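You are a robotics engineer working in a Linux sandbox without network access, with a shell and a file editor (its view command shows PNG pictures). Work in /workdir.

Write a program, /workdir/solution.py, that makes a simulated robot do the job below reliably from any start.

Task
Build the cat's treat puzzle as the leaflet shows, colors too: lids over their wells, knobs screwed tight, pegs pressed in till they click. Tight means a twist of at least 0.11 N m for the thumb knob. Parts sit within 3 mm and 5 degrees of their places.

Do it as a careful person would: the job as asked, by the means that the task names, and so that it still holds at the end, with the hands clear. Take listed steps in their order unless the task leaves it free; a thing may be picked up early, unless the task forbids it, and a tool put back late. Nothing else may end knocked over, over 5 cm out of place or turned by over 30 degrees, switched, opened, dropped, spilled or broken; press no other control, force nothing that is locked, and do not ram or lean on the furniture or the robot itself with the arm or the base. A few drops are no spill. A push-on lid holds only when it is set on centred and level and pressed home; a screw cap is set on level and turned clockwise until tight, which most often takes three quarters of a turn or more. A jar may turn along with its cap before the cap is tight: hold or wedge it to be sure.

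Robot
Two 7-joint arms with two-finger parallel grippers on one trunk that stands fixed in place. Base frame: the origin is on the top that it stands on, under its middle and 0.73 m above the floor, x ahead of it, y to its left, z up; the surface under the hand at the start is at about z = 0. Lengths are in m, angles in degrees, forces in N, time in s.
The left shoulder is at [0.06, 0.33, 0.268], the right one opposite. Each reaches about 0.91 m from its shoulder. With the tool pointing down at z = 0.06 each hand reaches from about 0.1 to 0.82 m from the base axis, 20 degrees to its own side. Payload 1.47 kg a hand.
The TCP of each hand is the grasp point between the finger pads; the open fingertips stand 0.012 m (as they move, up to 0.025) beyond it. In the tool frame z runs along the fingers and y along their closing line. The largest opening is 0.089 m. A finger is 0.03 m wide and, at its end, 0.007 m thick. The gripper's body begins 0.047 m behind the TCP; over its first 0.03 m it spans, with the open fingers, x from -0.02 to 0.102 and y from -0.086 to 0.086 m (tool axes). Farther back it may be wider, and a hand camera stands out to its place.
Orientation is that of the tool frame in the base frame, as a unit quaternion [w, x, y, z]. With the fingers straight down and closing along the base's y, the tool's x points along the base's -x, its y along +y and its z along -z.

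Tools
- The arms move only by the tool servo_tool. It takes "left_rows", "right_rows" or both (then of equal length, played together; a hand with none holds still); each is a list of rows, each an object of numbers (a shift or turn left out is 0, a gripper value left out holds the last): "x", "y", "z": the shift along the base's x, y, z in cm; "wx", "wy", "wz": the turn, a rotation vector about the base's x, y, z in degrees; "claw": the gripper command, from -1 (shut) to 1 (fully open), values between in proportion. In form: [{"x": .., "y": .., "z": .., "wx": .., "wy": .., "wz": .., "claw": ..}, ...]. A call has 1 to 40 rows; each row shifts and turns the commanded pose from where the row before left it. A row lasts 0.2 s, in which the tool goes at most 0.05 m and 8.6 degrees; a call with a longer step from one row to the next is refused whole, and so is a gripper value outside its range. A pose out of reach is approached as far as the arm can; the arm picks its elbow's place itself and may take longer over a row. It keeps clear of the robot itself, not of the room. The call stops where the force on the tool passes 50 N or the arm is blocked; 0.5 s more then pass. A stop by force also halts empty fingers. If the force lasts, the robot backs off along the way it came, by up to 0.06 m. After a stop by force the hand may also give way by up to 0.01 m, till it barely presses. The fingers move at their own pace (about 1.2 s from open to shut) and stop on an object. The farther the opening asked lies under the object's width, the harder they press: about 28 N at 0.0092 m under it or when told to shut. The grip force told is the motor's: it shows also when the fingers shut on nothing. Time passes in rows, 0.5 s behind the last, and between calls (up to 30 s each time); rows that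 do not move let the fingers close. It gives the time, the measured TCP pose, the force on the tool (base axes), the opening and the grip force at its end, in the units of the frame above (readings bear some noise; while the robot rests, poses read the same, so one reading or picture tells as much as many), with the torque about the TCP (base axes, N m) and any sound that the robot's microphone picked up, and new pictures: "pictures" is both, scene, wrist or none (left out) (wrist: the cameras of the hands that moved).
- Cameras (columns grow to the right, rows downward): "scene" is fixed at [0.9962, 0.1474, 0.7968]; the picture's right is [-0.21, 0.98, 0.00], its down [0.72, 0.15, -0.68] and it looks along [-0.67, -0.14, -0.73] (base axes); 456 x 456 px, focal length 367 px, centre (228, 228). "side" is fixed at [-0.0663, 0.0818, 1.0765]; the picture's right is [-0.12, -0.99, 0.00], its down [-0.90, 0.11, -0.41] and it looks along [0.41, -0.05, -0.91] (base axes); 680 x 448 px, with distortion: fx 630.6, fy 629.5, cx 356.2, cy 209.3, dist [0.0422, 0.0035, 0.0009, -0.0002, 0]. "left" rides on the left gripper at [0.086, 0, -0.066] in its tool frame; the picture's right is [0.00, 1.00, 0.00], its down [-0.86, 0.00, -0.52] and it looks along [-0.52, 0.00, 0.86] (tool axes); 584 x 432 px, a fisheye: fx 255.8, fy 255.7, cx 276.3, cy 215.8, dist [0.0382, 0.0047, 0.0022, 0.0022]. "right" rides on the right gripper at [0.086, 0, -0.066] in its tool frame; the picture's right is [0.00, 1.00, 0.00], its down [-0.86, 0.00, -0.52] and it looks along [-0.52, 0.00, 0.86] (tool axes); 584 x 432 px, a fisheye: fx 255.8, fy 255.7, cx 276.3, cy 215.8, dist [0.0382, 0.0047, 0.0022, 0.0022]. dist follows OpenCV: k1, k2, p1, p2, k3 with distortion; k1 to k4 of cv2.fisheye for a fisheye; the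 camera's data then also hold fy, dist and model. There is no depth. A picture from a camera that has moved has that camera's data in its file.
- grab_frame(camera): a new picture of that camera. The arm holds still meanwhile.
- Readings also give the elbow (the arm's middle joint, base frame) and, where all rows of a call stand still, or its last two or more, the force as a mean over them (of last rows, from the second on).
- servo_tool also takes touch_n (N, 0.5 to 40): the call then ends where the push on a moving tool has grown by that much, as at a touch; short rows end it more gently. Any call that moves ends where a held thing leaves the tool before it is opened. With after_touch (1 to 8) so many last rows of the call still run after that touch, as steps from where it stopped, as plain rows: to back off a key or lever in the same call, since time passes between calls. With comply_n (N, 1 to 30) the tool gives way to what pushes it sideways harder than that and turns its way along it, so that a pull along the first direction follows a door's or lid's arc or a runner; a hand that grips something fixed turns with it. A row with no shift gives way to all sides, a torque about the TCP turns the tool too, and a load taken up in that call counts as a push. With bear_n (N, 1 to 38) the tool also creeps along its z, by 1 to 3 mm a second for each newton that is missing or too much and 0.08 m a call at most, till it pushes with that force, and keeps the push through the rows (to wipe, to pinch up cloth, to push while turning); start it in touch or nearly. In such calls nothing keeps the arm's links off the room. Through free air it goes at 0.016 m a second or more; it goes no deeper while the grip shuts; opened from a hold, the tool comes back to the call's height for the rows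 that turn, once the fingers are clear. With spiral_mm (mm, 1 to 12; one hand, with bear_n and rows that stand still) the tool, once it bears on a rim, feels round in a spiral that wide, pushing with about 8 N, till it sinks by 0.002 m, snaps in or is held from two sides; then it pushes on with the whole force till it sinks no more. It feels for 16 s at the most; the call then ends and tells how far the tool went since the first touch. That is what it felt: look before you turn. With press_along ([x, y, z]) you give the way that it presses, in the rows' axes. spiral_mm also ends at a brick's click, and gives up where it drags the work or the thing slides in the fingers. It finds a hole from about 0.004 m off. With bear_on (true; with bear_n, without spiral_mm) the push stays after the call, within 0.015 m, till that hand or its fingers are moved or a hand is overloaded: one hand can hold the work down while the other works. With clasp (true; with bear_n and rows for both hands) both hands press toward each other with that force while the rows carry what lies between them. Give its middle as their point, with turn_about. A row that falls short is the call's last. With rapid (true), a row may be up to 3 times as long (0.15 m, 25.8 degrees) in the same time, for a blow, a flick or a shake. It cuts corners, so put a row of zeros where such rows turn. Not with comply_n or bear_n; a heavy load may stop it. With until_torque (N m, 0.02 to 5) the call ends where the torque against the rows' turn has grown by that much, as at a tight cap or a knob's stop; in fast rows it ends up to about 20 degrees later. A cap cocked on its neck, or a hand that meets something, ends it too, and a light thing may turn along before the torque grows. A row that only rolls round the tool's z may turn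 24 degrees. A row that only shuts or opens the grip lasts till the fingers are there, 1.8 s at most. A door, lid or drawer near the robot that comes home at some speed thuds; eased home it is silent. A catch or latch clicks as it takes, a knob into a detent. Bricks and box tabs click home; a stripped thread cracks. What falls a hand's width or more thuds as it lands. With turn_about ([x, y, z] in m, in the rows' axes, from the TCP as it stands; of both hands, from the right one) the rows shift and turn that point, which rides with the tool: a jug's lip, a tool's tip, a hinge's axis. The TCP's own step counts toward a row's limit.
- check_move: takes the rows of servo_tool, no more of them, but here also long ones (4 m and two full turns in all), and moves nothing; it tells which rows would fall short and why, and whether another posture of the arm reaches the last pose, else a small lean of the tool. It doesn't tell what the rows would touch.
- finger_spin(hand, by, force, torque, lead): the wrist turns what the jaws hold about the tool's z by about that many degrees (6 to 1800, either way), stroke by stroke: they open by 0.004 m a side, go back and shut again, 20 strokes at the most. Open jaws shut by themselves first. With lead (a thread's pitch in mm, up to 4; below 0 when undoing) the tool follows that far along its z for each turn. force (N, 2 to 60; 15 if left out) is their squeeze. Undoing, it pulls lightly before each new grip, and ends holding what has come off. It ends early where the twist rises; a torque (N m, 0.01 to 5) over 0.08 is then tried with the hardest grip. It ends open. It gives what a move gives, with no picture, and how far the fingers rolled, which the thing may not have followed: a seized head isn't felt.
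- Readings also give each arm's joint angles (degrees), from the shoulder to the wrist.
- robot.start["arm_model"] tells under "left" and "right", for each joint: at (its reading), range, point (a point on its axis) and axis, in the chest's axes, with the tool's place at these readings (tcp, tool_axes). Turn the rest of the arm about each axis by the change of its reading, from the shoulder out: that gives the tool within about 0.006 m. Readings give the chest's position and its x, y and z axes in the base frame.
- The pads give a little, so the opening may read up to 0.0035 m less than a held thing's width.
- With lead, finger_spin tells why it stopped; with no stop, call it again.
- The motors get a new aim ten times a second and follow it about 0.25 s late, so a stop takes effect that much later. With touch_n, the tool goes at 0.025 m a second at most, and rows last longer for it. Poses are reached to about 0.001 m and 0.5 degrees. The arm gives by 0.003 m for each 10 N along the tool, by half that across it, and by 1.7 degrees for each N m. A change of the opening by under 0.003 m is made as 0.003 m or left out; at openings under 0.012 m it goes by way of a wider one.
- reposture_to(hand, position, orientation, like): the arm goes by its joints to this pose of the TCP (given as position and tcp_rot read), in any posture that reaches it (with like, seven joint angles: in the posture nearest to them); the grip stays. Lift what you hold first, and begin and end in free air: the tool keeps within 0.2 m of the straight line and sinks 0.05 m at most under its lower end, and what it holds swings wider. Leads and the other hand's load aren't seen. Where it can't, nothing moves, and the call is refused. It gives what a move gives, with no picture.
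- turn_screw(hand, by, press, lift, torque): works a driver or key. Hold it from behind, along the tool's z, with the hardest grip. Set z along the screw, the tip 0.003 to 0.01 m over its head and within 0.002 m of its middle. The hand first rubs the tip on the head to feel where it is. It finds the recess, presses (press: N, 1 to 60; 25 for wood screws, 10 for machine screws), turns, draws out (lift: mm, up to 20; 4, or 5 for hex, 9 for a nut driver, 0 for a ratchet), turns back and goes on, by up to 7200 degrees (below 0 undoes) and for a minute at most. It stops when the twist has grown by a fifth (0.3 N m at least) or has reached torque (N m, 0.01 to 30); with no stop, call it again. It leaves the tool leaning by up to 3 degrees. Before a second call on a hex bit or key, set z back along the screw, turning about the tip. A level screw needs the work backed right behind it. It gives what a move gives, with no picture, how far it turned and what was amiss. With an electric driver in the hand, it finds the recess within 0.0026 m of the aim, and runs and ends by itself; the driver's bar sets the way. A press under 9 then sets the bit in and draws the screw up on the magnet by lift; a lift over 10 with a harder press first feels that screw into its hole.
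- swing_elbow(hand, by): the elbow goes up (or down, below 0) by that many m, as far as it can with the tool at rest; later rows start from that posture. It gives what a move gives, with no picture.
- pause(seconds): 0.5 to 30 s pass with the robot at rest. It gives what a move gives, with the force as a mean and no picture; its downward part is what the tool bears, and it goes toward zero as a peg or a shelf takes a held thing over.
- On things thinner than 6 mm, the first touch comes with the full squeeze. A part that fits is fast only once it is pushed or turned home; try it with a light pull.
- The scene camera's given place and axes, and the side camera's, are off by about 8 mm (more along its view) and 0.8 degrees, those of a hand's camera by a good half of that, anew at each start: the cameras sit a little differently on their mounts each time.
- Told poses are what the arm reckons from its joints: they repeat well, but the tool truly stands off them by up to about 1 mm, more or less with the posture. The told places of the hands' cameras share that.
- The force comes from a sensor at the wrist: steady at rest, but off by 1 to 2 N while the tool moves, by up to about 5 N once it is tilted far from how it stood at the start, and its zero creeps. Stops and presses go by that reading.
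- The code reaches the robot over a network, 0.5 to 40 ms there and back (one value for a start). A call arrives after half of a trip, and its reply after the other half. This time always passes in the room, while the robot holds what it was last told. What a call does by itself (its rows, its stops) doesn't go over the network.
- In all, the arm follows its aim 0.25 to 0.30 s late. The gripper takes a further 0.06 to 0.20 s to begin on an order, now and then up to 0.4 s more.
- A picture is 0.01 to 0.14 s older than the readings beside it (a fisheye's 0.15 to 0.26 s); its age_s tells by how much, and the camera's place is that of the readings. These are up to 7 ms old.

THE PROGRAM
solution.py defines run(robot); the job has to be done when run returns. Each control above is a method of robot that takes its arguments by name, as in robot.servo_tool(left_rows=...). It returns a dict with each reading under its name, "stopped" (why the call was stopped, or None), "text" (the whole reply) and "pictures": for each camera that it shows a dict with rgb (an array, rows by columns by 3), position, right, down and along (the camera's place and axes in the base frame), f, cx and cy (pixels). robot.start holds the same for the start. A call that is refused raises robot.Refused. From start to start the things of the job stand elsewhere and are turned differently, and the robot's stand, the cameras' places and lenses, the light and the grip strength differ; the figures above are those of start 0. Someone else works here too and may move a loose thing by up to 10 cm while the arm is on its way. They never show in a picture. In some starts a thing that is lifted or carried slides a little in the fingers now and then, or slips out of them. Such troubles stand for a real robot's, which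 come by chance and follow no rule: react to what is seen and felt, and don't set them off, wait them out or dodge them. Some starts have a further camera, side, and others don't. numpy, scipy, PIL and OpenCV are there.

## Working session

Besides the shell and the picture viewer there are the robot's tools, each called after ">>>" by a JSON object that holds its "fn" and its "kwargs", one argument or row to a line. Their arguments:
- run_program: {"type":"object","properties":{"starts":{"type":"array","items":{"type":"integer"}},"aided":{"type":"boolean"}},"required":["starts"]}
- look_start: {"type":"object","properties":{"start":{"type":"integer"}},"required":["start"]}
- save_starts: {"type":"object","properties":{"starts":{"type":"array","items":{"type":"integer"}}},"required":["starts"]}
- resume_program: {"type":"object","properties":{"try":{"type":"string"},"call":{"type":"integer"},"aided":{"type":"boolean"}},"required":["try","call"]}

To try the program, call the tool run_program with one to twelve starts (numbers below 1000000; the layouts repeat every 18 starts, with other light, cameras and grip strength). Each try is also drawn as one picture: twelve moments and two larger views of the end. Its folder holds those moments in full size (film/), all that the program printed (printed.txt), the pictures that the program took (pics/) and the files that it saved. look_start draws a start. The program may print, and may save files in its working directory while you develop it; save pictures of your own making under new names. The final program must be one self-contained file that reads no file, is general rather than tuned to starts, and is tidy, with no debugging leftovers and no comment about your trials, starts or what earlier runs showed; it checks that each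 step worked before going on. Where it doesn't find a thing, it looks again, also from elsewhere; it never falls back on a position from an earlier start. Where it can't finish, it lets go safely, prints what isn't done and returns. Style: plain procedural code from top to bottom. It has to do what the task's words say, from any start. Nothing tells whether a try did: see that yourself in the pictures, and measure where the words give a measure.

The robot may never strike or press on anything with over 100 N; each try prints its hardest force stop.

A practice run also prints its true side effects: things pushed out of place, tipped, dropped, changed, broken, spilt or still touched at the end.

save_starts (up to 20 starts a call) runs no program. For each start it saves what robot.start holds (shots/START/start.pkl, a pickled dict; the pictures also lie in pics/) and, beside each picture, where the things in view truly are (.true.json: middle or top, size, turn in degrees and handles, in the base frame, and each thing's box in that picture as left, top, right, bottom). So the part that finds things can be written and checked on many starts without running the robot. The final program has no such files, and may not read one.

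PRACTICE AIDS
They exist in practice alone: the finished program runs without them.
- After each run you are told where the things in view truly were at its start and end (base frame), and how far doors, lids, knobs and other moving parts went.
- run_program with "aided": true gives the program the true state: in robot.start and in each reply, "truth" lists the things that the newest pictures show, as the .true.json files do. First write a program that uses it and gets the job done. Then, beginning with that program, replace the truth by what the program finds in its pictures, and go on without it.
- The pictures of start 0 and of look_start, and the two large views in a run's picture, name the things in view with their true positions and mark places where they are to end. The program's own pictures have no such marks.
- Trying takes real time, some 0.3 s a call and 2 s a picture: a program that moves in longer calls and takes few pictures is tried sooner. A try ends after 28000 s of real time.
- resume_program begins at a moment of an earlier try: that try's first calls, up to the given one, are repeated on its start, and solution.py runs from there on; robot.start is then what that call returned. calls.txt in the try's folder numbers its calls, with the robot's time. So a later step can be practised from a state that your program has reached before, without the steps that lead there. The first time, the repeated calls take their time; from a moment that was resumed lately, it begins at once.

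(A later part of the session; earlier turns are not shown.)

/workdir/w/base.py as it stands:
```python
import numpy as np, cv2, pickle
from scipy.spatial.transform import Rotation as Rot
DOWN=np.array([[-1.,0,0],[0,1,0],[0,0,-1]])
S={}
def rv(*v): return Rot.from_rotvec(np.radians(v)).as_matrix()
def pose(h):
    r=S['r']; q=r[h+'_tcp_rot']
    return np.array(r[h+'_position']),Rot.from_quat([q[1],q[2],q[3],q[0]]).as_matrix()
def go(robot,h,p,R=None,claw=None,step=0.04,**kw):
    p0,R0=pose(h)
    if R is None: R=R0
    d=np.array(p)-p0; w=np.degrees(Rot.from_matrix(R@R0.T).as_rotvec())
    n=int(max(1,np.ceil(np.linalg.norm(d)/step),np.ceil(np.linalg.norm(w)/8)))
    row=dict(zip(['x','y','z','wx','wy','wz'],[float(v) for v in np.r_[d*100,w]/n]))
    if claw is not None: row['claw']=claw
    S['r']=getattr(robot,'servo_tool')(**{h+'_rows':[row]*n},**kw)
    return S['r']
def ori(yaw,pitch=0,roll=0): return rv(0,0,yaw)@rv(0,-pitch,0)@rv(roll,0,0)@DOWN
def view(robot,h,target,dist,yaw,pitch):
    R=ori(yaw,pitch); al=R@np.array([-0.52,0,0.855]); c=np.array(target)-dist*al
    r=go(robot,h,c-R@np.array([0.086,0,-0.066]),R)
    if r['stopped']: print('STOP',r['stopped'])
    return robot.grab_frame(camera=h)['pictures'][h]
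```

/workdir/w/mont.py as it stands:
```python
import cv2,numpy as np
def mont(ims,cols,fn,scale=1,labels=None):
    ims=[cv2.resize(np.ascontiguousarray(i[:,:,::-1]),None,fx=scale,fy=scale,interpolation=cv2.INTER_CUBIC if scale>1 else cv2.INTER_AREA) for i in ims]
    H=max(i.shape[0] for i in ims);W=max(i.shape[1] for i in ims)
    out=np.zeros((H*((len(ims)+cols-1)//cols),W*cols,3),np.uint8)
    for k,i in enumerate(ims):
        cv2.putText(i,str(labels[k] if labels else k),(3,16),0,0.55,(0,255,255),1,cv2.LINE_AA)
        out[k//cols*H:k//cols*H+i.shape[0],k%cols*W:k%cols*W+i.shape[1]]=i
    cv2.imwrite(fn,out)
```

View /workdir/w/v.png

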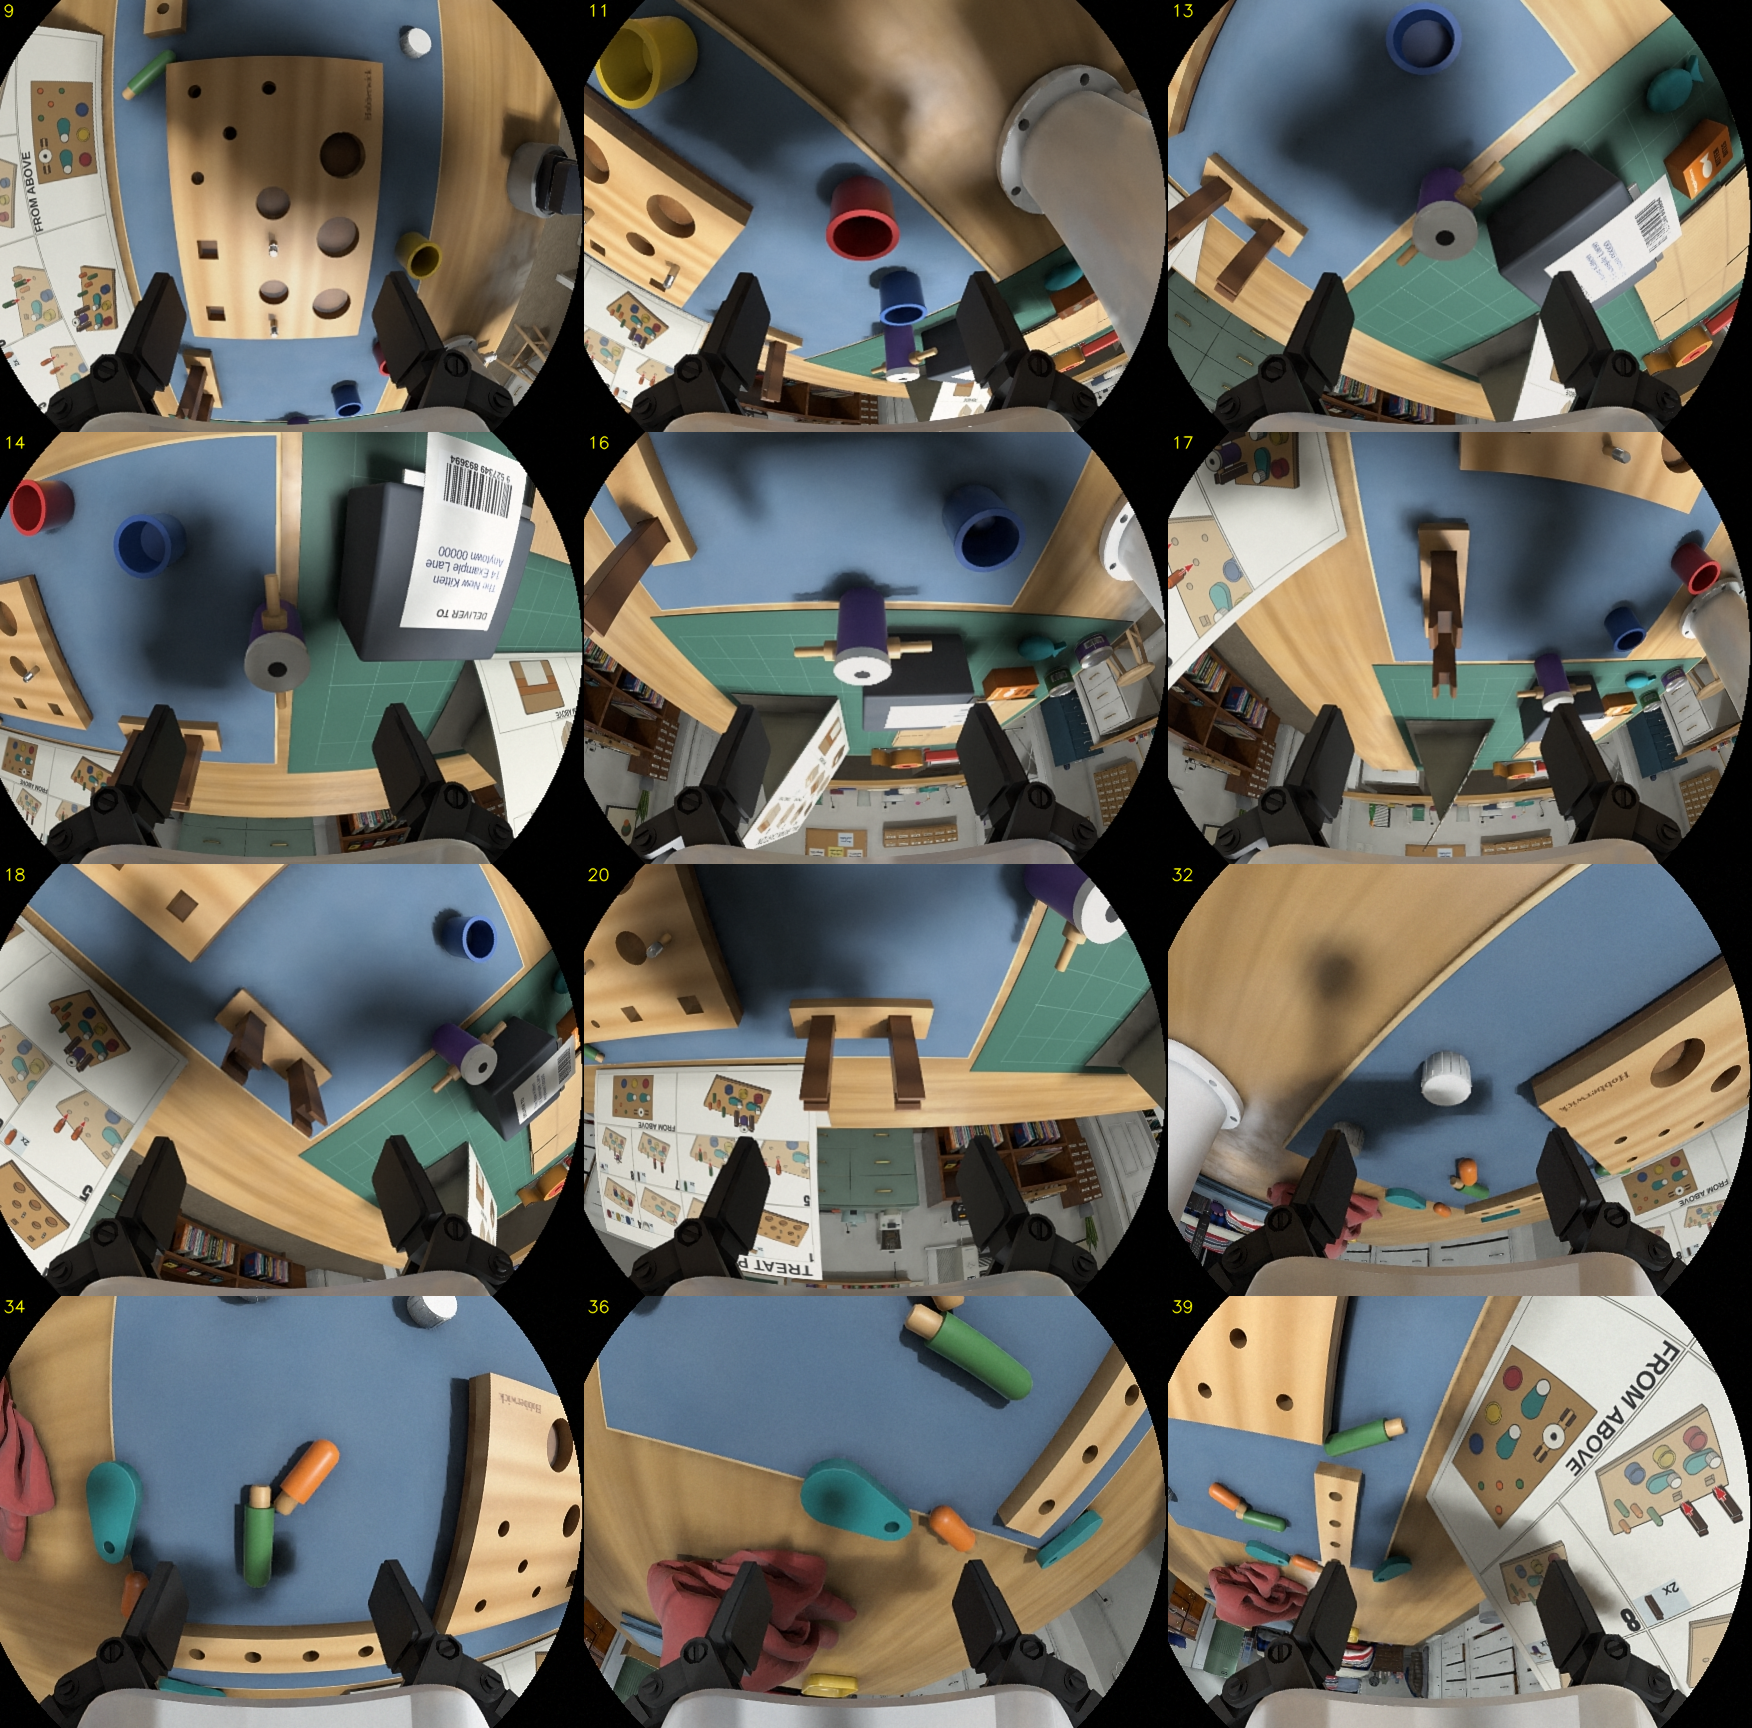

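```bash
cd /workdir/w; cat > geo.py <<'E'
import numpy as np, cv2, pickle
from scipy.spatial.transform import Rotation as Rot
from scipy.optimize import least_squares
from scipy.ndimage import map_coordinates, gaussian_filter
from mont import mont
def cam(p,c=np.zeros(6)):
    A=np.array([p['right'],p['down'],p['along']]).T
    U,_,V=np.linalg.svd(A);A=U@V
    return dict(p,A=A@Rot.from_rotvec(c[3:]).as_matrix(),o=np.array(p['position'])+A@c[:3])
def proj(c,P):
    Q=(np.asarray(P)-c['o'])@c['A']; r=np.hypot(Q[...,0],Q[...,1])+1e-12; t=np.arctan2(r,Q[...,2]); k=c['dist']
    d=t*(1+k[0]*t**2+k[1]*t**4+k[2]*t**6+k[3]*t**8)/r
    return np.stack([c['f']*d*Q[...,0]+c['cx'],c['fy']*d*Q[...,1]+c['cy']],-1)
def rays(c,uv):
    uv=np.asarray(uv,float);x=(uv[...,0]-c['cx'])/c['f'];y=(uv[...,1]-c['cy'])/c['fy'];r=np.hypot(x,y)+1e-12;t=r.copy();k=c['dist']
    for _ in range(12): t=r/(1+k[0]*t**2+k[1]*t**4+k[2]*t**6+k[3]*t**8)
    return np.stack([np.sin(t)*x/r,np.sin(t)*y/r,np.cos(t)],-1)@c['A'].T
def hit(c,uv,z):
    d=rays(c,uv);return c['o']+d*((z-c['o'][2])/d[...,2])[...,None]
def ortho(c,x0,x1,y0,y1,z,res):
    X,Y=np.meshgrid(np.arange(x1,x0,-res),np.arange(y1,y0,-res),indexing='ij')
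    uv=proj(c,np.stack([X,Y,X*0+z],-1)).astype(np.float32)
    return cv2.remap(c['rgb'],uv[...,0],uv[...,1],cv2.INTER_CUBIC)
E
python3 -c "
from geo import *
D=pickle.load(open('d0.pkl','rb'))
mont([ortho(cam(D[i][2]),.245,.485,-.12,.22,.031,.0005) for i in [0,9,8,30]],2,'v.png')
"
```

```text
(no output)
```

View /workdir/w/v.png

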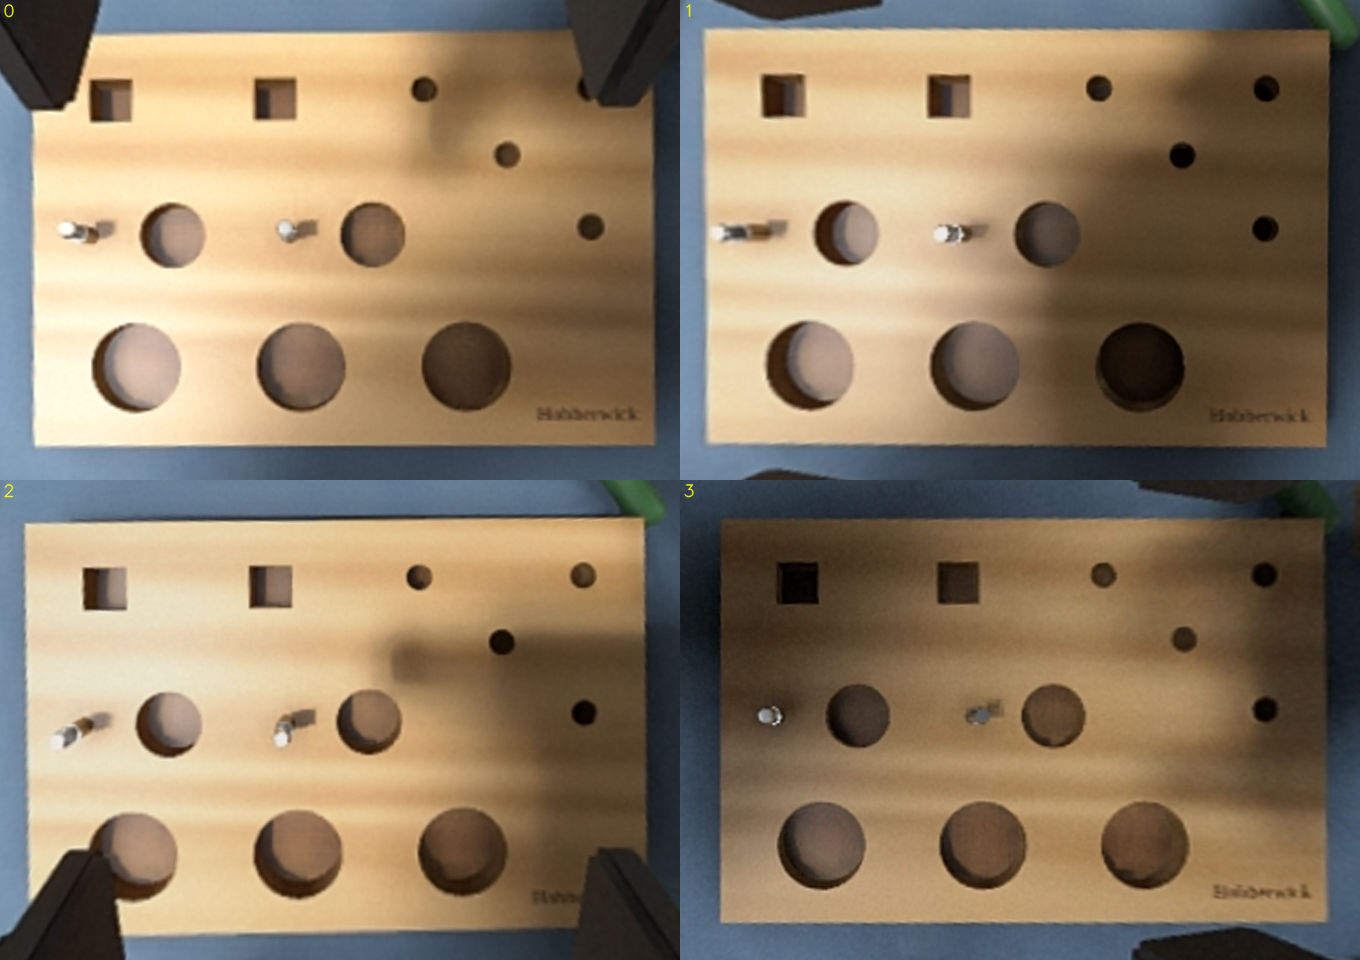

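```bash
cd /workdir/w; cat > ba.py <<'E'
from geo import *
D=[d for d in pickle.load(open('d0.pkl','rb')) if d[0]=='base']
F=np.array([[.0676,.112,.0105],[.0676,.0327,.0105],[.072,-.039,.0062],[.072,-.119,.0062],[.04,-.079,.0062],[.005,-.119,.0062],[.002,.082,.016],[.002,-.014,.016],[-.062,.1,.0215],[-.062,.02,.0215],[-.062,-.06,.0215]])
def rim(F):
    P=[];N=[]
    for i,(a,b,r) in enumerate(F):
        if i<2:
            for n in [(1,0),(0,1),(-1,0),(0,-1)]:
                for s in np.linspace(-.7,.7,6): P.append([a+r*(n[0]-s*n[1]),b+r*(n[1]+s*n[0])]);N.append(n)
        else:
            for t in np.arange(24)*np.pi/12: P.append([a+r*np.cos(t),b+r*np.sin(t)]);N.append([np.cos(t),np.sin(t)])
    for n in [(1,0),(0,1),(-1,0),(0,-1)]:
        for s in np.linspace(-.9,.9,20): P.append([.1*(n[0]-s*n[1]),.15*(n[1]+s*n[0])]);N.append([-n[0],-n[1]])
    return np.c_[P,np.zeros(len(P))],np.c_[N,np.zeros(len(P))]
def world(b,P): return P@Rot.from_rotvec([0,0,b[3]]).as_matrix().T+b[:3]
def edges(c,P,N,L):
    uv=proj(c,P);T=np.cross(N,[0,0,1.]);t=proj(c,P+T*1e-4)-uv;n=np.c_[t[:,1],-t[:,0]];n/=np.linalg.norm(n,axis=1)[:,None]
    n*=np.sign(((proj(c,P+N*1e-4)-uv)*n).sum(1))[:,None]
    s=np.arange(-L,L+.01,.25);q=uv[:,None]+s[None,:,None]*n[:,None]
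    g=gaussian_filter(c['rgb'][...,0].astype(float),.6)
    v=map_coordinates(g,[q[...,1],q[...,0]],order=3,prefilter=True)
    d=np.gradient(v,axis=1)*4;k=d.argmax(1);i=np.arange(len(k));kk=np.clip(k,1,len(s)-2)
    a,b,cc=d[i,kk-1],d[i,kk],d[i,kk+1];off=.5*(a-cc)/(a-2*b+cc-1e-9)
    ok=(k==kk)&(b>0.06*v.max(1)+1)&(uv[:,1]>5)&(uv[:,1]<400)&(np.hypot(uv[:,0]-c['cx'],uv[:,1]-c['cy'])<270)&~((uv[:,1]>255)&(np.abs(uv[:,0]-c['cx'])>80))
    return uv+(s[kk]+.25*off)[:,None]*n,n,ok
x=np.r_[np.zeros(12),.365,.05,.031,0,F.ravel()]
H={'left':0,'right':6}
for it,L in enumerate([12,12,8,6,4,3,2,2]):
    P,N=rim(x[16:].reshape(-1,3));obs=[edges(cam(d[2],x[H[d[1]]:H[d[1]]+6]),world(x[12:16],P),N,L) for d in D]
    free=16 if it<4 else len(x)
    def res(y,split=False):
        z=np.r_[y,x[len(y):]];P=world(z[12:16],rim(z[16:].reshape(-1,3))[0])
        r=[((proj(cam(d[2],z[H[d[1]]:H[d[1]]+6]),P)-o[0])*o[1]).sum(1)[o[2]] for d,o in zip(D,obs)]
        return r if split else np.concatenate(r)
    r=least_squares(res,x[:free],loss='cauchy',f_scale=max(.3,L/6),x_scale=1e-3);x[:free]=r.x
    print(L,np.median(abs(r.fun)),len(r.fun))
np.set_printoptions(precision=2,suppress=True)
print(x[:6]*1000,x[6:12]*1000,x[12:16]*1000);print(x[16:].reshape(-1,3)*1000)
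pickle.dump({'left':x[:6],'right':x[6:12]},open('cal0.pkl','wb'))
P=world(x[12:16],rim(x[16:].reshape(-1,3))[0])
for d,o in zip(D,obs):
    c=cam(d[2],x[H[d[1]]:H[d[1]]+6]);f=lambda y:((proj(c,world(np.r_[y[:3],y[3]],P-x[12:15])+x[12:15])-o[0])*o[1]).sum(1)[o[2]]
    r=least_squares(f,np.zeros(4),loss='cauchy',f_scale=.3,x_scale=1e-3);print(d[1],r.x*1000,np.median(abs(r.fun)).round(2),len(r.fun))
E
python3 ba.py
```

```text
12 0.6203884562275406 6063
12 0.5740230643279665 6041
8 0.5655206567944068 6039
6 0.5552428782922413 6038
4 0.4755314454635018 6010
3 0.42626915826555173 5833
2 0.3609022552511233 5448
2 0.3554412693343091 5381
[-1.69 -2.1   5.68 -2.15  7.21  2.57] [-4.79 -1.63  0.25 -0.94 16.77 -0.14] [364.55  50.55  32.84   3.52]
[[  67.92  112.13   10.33]
 [  67.87   32.13   10.34]
 [  71.96  -39.99    6.17]
 [  71.97 -120.08    6.1 ]
 [  39.96  -80.02    6.16]
 [   4.99 -119.98    6.17]
 [   1.84   81.99   15.81]
 [   1.87  -14.92   15.84]
 [ -62.05   99.85   21.58]
 [ -61.96   20.05   21.55]
 [ -61.93  -59.79   21.61]]
left [-0.71 -1.07  1.46 -1.51] 0.1 278
left [-0.28  1.33 -0.1  -1.99] 0.15 224
left [-0.16 -0.12  0.14 -0.98] 0.1 272
left [-0.19  0.95  0.24  5.57] 0.11 331
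left [0.08 0.03 0.05 2.66] 0.16 333
left [-0.06  0.73 -0.31 -1.33] 0.13 277
left [-0.16 -0.05  0.32 -2.21] 0.11 291
left [-0.14 -0.13  0.11 -2.54] 0.09 325
left [-0.38  0.43 -0.71  6.06] 0.12 306
left [ 1.41 -0.99  1.05 -6.57] 0.16 260
right [ 0.66 -0.92  0.72 -4.89] 0.24 280
right [ 1.8  -1.46 -0.28 -1.73] 0.38 64
right [-0.37 -2.07  1.29  2.34] 0.31 162
right [ 0.3  -1.44 -0.74  2.95] 0.18 306
right [-0.47  0.09 -0.27 -0.66] 0.13 335
right [ 0.08 -0.3  -0.19 -0.68] 0.15 297
right [0.23 0.27 0.17 2.29] 0.16 298
right [1.66 0.77 0.04 3.65] 0.14 288
right [ 3.14 -0.99  0.72  0.07] 0.3 124
right [ 0.19 -0.11 -0.13  1.25] 0.12 330
```

```bash
cd /workdir; sed -i "s/    return robot.grab_frame(camera=h)\['pictures'\]\[h\]/    S['r']=robot.pause(seconds=0.7)\n    return robot.grab_frame(camera=h)['pictures'][h]/" w/base.py; cat >> w/base.py <<'E'
def rows(p0,R0,p,R,n=1):
    d=np.array(p)-p0; w=np.degrees(Rot.from_matrix(R@R0.T).as_rotvec())
    return [dict(zip(['x','y','z','wx','wy','wz'],[float(v) for v in np.r_[d*100,w]/n]))]*n
def chk(robot,h,*poses):
    p0,R0=pose(h);rs=[]
    for p,R in poses:
        rs+=rows(p0,R0,p,R);p0,R0=np.array(p),R
    r=robot.check_move(**{h+'_rows':rs});return r
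def quat(R):
    q=Rot.from_matrix(R).as_quat();return [float(v) for v in (q[3],q[0],q[1],q[2])]
E
cat w/base.py > solution.py; cat >> solution.py <<'E'
import time
def run(robot):
    S['r']=robot.start
    D=[]
    def rec(tag,h,p): D.append((tag,h,p,pose(h),S['r'][h+'_width'],S['r'][h+'_joint angles'],dict(S['r'])))
    go(robot,'right',[0.35,-0.35,0.3],DOWN)
    for y in (0,60,120,170):
      for p in ([.187,.291],[.186,.421]):
        print(y,p,chk(robot,'left',([.35,.3,.2],ori(y)),(p+[.15],ori(y)),(p+[.035],ori(y))))
    print(chk(robot,'left',([.35,.1,.2],ori(-60))))
    print(chk(robot,'left',([1.35,.1,.2],ori(0))))
    B=[0.365,0.05,0.03]
    for t,d,y,p in [(B,0.28,0,-25),([.365,.12,.03],0.2,0,-10),([.365,-.02,.03],0.2,0,-10),(B,0.25,45,0),(B,0.25,90,0),([.365,0.1,.03],0.2,90,-20),([.365,-0.0,.03],0.2,90,-20),(B,.25,135,-15),(B,.25,180,-15),(B,.25,90,-15)]:
        rec('base','left',view(robot,'left',t,d,y,p))
    go(robot,'left',[0.35,0.35,0.3],DOWN)
    for t,d,y,p in [(B,0.28,0,-25),([.365,.12,.03],0.2,0,-10),([.365,-.02,.03],0.2,0,-10),(B,0.25,-45,0),(B,0.25,-90,0),([.365,0.1,.03],0.2,-90,-20),([.365,-0.0,.03],0.2,-90,-20),(B,.25,-135,-15),(B,.25,-180,-15),(B,.25,-90,-15)]:
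        rec('base','right',view(robot,'right',t,d,y,p))
    go(robot,'right',[0.35,-0.1,0.2],ori(-90))
    go(robot,'left',[0.35,0.25,0.3],ori(90))
    go(robot,'left',[0.35,0.25,0.3],ori(180))
    go(robot,'left',[0.35,0.25,0.25],ori(270))
    print(S['r']['text'])
    for yaw in (-90,0):
        go(robot,'right',[0.35,-0.1,0.2],ori(yaw))
        for claw in (1,0.2,-0.3,-1):
            go(robot,'right',[0.35,-0.1,0.2],ori(yaw),claw=claw);S['r']=robot.pause(seconds=1.5)
            rec('grip','left',view(robot,'left',[.35,-.1,.26],.26,270,55))
            rec('self','right',robot.grab_frame(camera='right')['pictures']['right'])
            print(S['r']['text'])
    pickle.dump(D,open('d1.pkl','wb'))
E
```

```text
(no output)
```

>>> {"fn": "run_program", "kwargs": {
  "starts": [0]
}}

```text
start 0: the program ran to its end; ended at 128 s after 126 calls; force stops 0; side effects: none; picture: runs/005_start0/film.png
truly, at the start (base frame, m): treat cup middle [0.206, 0.254, 0.028], turned 70.0 degrees; treat cup middle [0.206, 0.095, 0.028], turned -101.0 degrees; treat cup middle [0.253, 0.356, 0.028], turned 134.0 degrees; swivel lid middle [0.554, -0.324, 0.013], turned 61.0 degrees; swivel lid middle [0.361, -0.35, 0.015], turned 167.0 degrees; forked post middle [0.475, 0.35, 0.059], turned -90.0 degrees; forked post middle [0.475, 0.28, 0.059], turned -90.0 degrees; tipping drum middle [0.326, 0.447, 0.045], turned -176.0 degrees; tall peg middle [0.491, -0.097, 0.018], turned 125.0 degrees; short peg middle [0.339, -0.218, 0.018], turned 51.0 degrees; short peg middle [0.429, -0.347, 0.018], turned -114.0 degrees; tall peg middle [0.377, -0.247, 0.018], turned 86.0 degrees; thumb knob middle [0.22, -0.133, 0.019], turned 33.0 degrees; thumb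 knob middle [0.213, -0.246, 0.019], turned 65.0 degrees; puzzle base middle [0.365, 0.05, 0.033], turned -90.0 degrees; treat puzzle leaflet middle [0.657, 0.05, 0.133], turned -90.0 degrees
truly, at the end (base frame, m): treat cup middle [0.206, 0.254, 0.028], turned 70.0 degrees; treat cup middle [0.206, 0.095, 0.028], turned -101.0 degrees; treat cup middle [0.253, 0.356, 0.028], turned 134.0 degrees; swivel lid middle [0.554, -0.324, 0.013], turned 61.0 degrees; swivel lid middle [0.361, -0.35, 0.015], turned 167.0 degrees; forked post middle [0.475, 0.35, 0.059], turned -90.0 degrees; forked post middle [0.475, 0.28, 0.059], turned -90.0 degrees; tipping drum middle [0.326, 0.447, 0.045], turned -176.0 degrees; tall peg middle [0.491, -0.097, 0.018], turned 125.0 degrees; short peg middle [0.339, -0.218, 0.018], turned 51.0 degrees; short peg middle [0.429, -0.347, 0.018], turned -114.0 degrees; tall peg middle [0.377, -0.247, 0.018], turned 86.0 degrees; thumb knob middle [0.22, -0.133, 0.019], turned 33.0 degrees; thumb knob middle [0.213, -0.246, 0.019], turned 65.0 degrees; puzzle base middle [0.365, 0.05, 0.033], turned -90.0 degrees; blue project board middle [0.36, 0.05, 0.013], turned -90.0 degrees
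0611, -0.387, 0.5599]
chest position: [-0.0, 0.0001, 0.2678]
chest axes: [[1.0, 0.0, 0.0], [0.0, 1.0, 0.0], [0.0, 0.0, 1.0]]
time: 116.9
left_position: [0.3501, 0.0569, 0.3094]
left_tcp_rot: [0.327, 0.628, 0.628, -0.324]
left_contact_force: [0.1, 0.3, 0.5]
left_mean force: [0.19, 0.42, 0.41]
left_ft_torque: [0.05, 0.02, 0.02]
left_width: 0.0888
left_grip_force: 0.1
left_joint angles: [14.6, -32.5, 4.7, 147.9, 64.8, 61.9, 76.9]
left_elbow: [-0.0509, 0.354, 0.5428]
right_position: [0.3501, -0.0997, 0.2003]
right_tcp_rot: [-0.001, 0.001, 1.0, -0.003]
right_contact_force: [-0.2, 0.1, -0.2]
right_mean force: [-0.15, 0.05, -0.19]
right_ft_torque: [-0.02, -0.02, 0.01]
right_width: 0.0529
right_grip_force: 0.0
right_joint angles: [66.7, -19.1, -26.4, 138.9, -10.0, 59.0, -133.1]
right_elbow: [0.0611, -0.387, 0.5599]
chest position: [-0.0, 0.0001, 0.2678]
chest axes: [[1.0, 0.0, 0.0], [0.0, 1.0, 0.0], [0.0, 0.0, 1.0]]
time: 122.4
left_position: [0.3493, 0.0559, 0.3095]
left_tcp_rot: [0.328, 0.625, 0.627, -0.33]
left_contact_force: [0.0, 0.3, 0.5]
left_mean force: [0.26, 0.45, 0.53]
left_ft_torque: [0.06, 0.02, 0.03]
left_width: 0.0888
left_grip_force: 0.1
left_joint angles: [14.7, -32.3, 4.5, 148.1, 65.5, 62.1, 76.7]
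left_elbow: [-0.0501, 0.355, 0.544]
right_position: [0.35, -0.1001, 0.1997]
right_tcp_rot: [0.002, -0.003, 1.0, 0.004]
right_contact_force: [-0.4, 0.1, -0.3]
right_mean force: [-0.29, -0.05, -0.2]
right_ft_torque: [-0.01, -0.04, 0.0]
right_width: 0.0308
right_grip_force: 0.1
right_joint angles: [66.6, -19.8, -26.5, 139.7, -10.1, 58.1, -133.7]
right_elbow: [0.0598, -0.39, 0.5599]
chest position: [-0.0, 0.0001, 0.2678]
chest axes: [[1.0, 0.0, 0.0], [0.0, 1.0, 0.0], [0.0, 0.0, 1.0]]
time: 127.8
left_position: [0.3504, 0.056, 0.3093]
left_tcp_rot: [0.324, 0.626, 0.629, -0.327]
left_contact_force: [0.4, 0.3, 0.4]
left_mean force: [0.16, 0.41, 0.51]
left_ft_torque: [0.05, 0.05, -0.02]
left_width: 0.0888
left_grip_force: 0.2
left_joint angles: [14.6, -32.1, 4.7, 147.7, 64.9, 62.1, 77.2]
left_elbow: [-0.0489, 0.354, 0.5441]
right_position: [0.3501, -0.1, 0.1997]
right_tcp_rot: [-0.002, 0.001, 1.0, -0.001]
right_contact_force: [-0.1, -0.1, -0.1]
right_mean force: [-0.16, -0.02, -0.2]
right_ft_torque: [0.02, 0.0, 0.0]
right_width: 0.0
right_grip_force: 22.6
right_joint angles: [66.6, -19.2, -26.5, 139.1, -9.9, 58.8, -133.3]
right_elbow: [0.0609, -0.387, 0.5601]
chest position: [-0.0, 0.0001, 0.2678]
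chest axes: [[1.0, 0.0, 0.0], [0.0, 1.0, 0.0], [0.0, 0.0, 1.0]]
```

```bash
cd /workdir/w; head -10 ../runs/005_start0/printed.txt | cut -c1-700; cp ../runs/005_start0/d1.pkl .; sed -i 's/d0.pkl/d1.pkl/' ba.py; python3 ba.py; python3 -c "
from geo import *
D=pickle.load(open('d1.pkl','rb'))
C=pickle.load(open('cal0.pkl','rb'))
ims=[]
G=[d for d in D if d[0]=='grip']
for i in (0,1,2,3,4,6):
    d=G[i];c=cam(d[2],C['left'])
    X,Z=np.meshgrid(np.arange(-.12,.12,.0005),np.arange(.24,-.04,-.0005))
    uv=proj(c,np.stack([X+.35,X*0-.1,Z+.2],-1)).astype(np.float32)
    im=cv2.remap(c['rgb'],uv[...,0],uv[...,1],cv2.INTER_CUBIC)
    im=(255*(im/255.)**.6).astype(np.uint8)
    im[::40,::4]=(255,0,0);im[::4,::40]=(255,0,0);im[480,::2]=(0,255,0);im[::2,240]=(0,255,0)
    ims.append(im)
mont(ims,3,'v.png')
"
```

```text
0 [0.187, 0.291] {'stopped': None, 'text': "left hand would fall short: row 2, 3 (row 2: the arm would meet the robot's body; short by 0.049 m and 0.0 degrees; no clear posture reaches the last pose from here; it does with the tool turned by [0.0, 30.0, 0.0] degrees about the base axes)", 'left hand would fall short': "row 2, 3 (row 2: the arm would meet the robot's body; short by 0.049 m and 0.0 degrees; no clear posture reaches the last pose from here; it does with the tool turned by [0.0, 30.0, 0.0] degrees about the base axes)", 'pictures': {}}
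0 [0.186, 0.421] {'stopped': None, 'text': 'left hand would fall short: row 3 (row 3: joint 2, 4 at its end (1 is at the shoulder); short by 0.039 m and 0.0 degrees; another posture of the arm reaches the last pose)', 'left hand would fall short': 'row 3 (row 3: joint 2, 4 at its end (1 is at the shoulder); short by 0.039 m and 0.0 degrees; another posture of the arm reaches the last pose)', 'pictures': {}}
60 [0.187, 0.291] {'stopped': None, 'text': "left hand would fall short: row 2, 3 (row 2: the arm would meet the robot's body; short by 0.015 m and 0.0 degrees; no clear posture reaches the last pose from here)", 'left hand would fall short': "row 2, 3 (row 2: the arm would meet the robot's body; short by 0.015 m and 0.0 degrees; no clear posture reaches the last pose from here)", 'pictures': {}}
60 [0.186, 0.421] {'stopped': None, 'text': "left hand would fall short: row 3 (row 3: the arm would meet the robot's body; short by 0.108 m and 0.0 degrees; no clear posture reaches the last pose from here; it does with the tool turned by [-13.0, 7.0, 0.0] degrees about the base axes)", 'left hand would fall short': "row 3 (row 3: the arm would meet the robot's body; short by 0.108 m and 0.0 degrees; no clear posture reaches the last pose from here; it does with the tool turned by [-13.0, 7.0, 0.0] degrees about the base axes)", 'pictures': {}}
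120 [0.187, 0.291] {'stopped': None, 'text': 'left hand would fall short: row 3 (row 3: joint 2, 4 at its end (1 is at the shoulder); short by 0.073 m and 0.0 degrees; another posture of the arm reaches the last pose)', 'left hand would fall short': 'row 3 (row 3: joint 2, 4 at its end (1 is at the shoulder); short by 0.073 m and 0.0 degrees; another posture of the arm reaches the last pose)', 'pictures': {}}
120 [0.186, 0.421] {'stopped': None, 'text': "left hand would fall short: row 3 (row 3: the arm would meet the robot's body; short by 0.072 m and 0.0 degrees; no clear posture reaches the last pose from here; it does with the tool turned by [-13.0, -8.0, 0.0] degrees about the base axes)", 'left hand would fall short': "row 3 (row 3: the arm would meet the robot's body; short by 0.072 m and 0.0 degrees; no clear posture reaches the last pose from here; it does with the tool turned by [-13.0, -8.0, 0.0] degrees about the base axes)", 'pictures': {}}
170 [0.187, 0.291] {'stopped': None, 'text': 'left hand would fall short: row 3 (row 3: joint 2, 4 at its end (1 is at the shoulder); short by 0.073 m and 0.0 degrees; another posture of the arm reaches the last pose)', 'left hand would fall short': 'row 3 (row 3: joint 2, 4 at its end (1 is at the shoulder); short by 0.073 m and 0.0 degrees; another posture of the arm reaches the last pose)', 'pictures': {}}
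170 [0.186, 0.421] {'stopped': None, 'text': 'left hand would fall short: row 3 (row 3: joint 2, 4 at its end (1 is at the shoulder); short by 0.039 m and 0.0 degrees; another posture of the arm reaches the last pose)', 'left hand would fall short': 'row 3 (row 3: joint 2, 4 at its end (1 is at the shoulder); short by 0.039 m and 0.0 degrees; another posture of the arm reaches the last pose)', 'pictures': {}}
{'stopped': None, 'text': 'every row is in reach', 'every row is in reach': '', 'pictures': {}}
{'stopped': None, 'text': 'left hand would fall short: row 1 (row 1: the arm is stretched; short by 0.645 m and 0.0 degrees; no clear posture reaches the last pose from here)', 'left hand would fall short': 'row 1 (row 1: the arm is stretched; short by 0.645 m and 0.0 degrees; no clear posture reaches the last pose from here)', 'pictures': {}}
12 0.5837021698888012 6075
12 0.5245080945879532 6023
8 0.5154734779862562 6028
6 0.5038839142657479 6028
4 0.31472747476048757 6027
3 0.23238333068661984 5799
2 0.18137069997921296 5324
2 0.17509079469350647 5229
[-1.99 -2.05  4.86 -4.33  7.79  2.3 ] [-2.77 -1.89 -0.98 -2.02  7.11  2.61] [364.24  51.15  33.89   1.57]
[[  68.04  111.97   10.31]
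 [  67.97   32.     10.3 ]
 [  72.04  -40.      6.19]
 [  72.07 -119.96    6.2 ]
 [  40.06  -80.      6.17]
 [   5.04 -119.95    6.19]
 [   2.01   81.89   15.81]
 [   2.    -15.06   15.85]
 [ -61.93   99.85   21.62]
 [ -61.93   19.91   21.64]
 [ -61.96  -60.     21.62]]
left [-0.13  0.05 -0.03 -0.09] 0.1 280
left [ 0.05  0.06 -0.11 -0.35] 0.1 253
left [-0.12 -0.09  0.36 -0.06] 0.1 272
left [0.05 0.06 0.09 0.28] 0.1 328
left [ 0.12  0.01 -0.08 -0.34] 0.1 334
left [-0.18  0.07  0.07 -0.29] 0.11 277
left [-0.02  0.1  -0.02 -0.24] 0.08 285
left [ 0.01  0.18 -0.12  0.1 ] 0.08 324
left [ 0.3   0.07 -0.03  0.57] 0.12 306
left [-0.02 -0.08 -0.06  0.29] 0.1 329
right [-1.01 -2.9   0.24  0.56] 0.23 121
right [-0.74 -2.84 -0.07  1.99] 0.21 105
right [-1.08 -2.62 -0.24  1.51] 0.29 103
right [-1.05 -1.59 -0.52 -0.1 ] 0.1 278
right [ 0.02 -0.27 -0.65 -0.76] 0.11 335
right [ 0.11 -0.2   0.18 -0.35] 0.12 299
right [-0.04  0.05  0.14 -0.04] 0.1 298
right [ 1.8   0.03 -0.12  0.22] 0.11 247
right [ 2.66 -1.02 -0.1  -2.04] 0.23 125
right [-0.03 -0.18  0.12  0.59] 0.11 330
```

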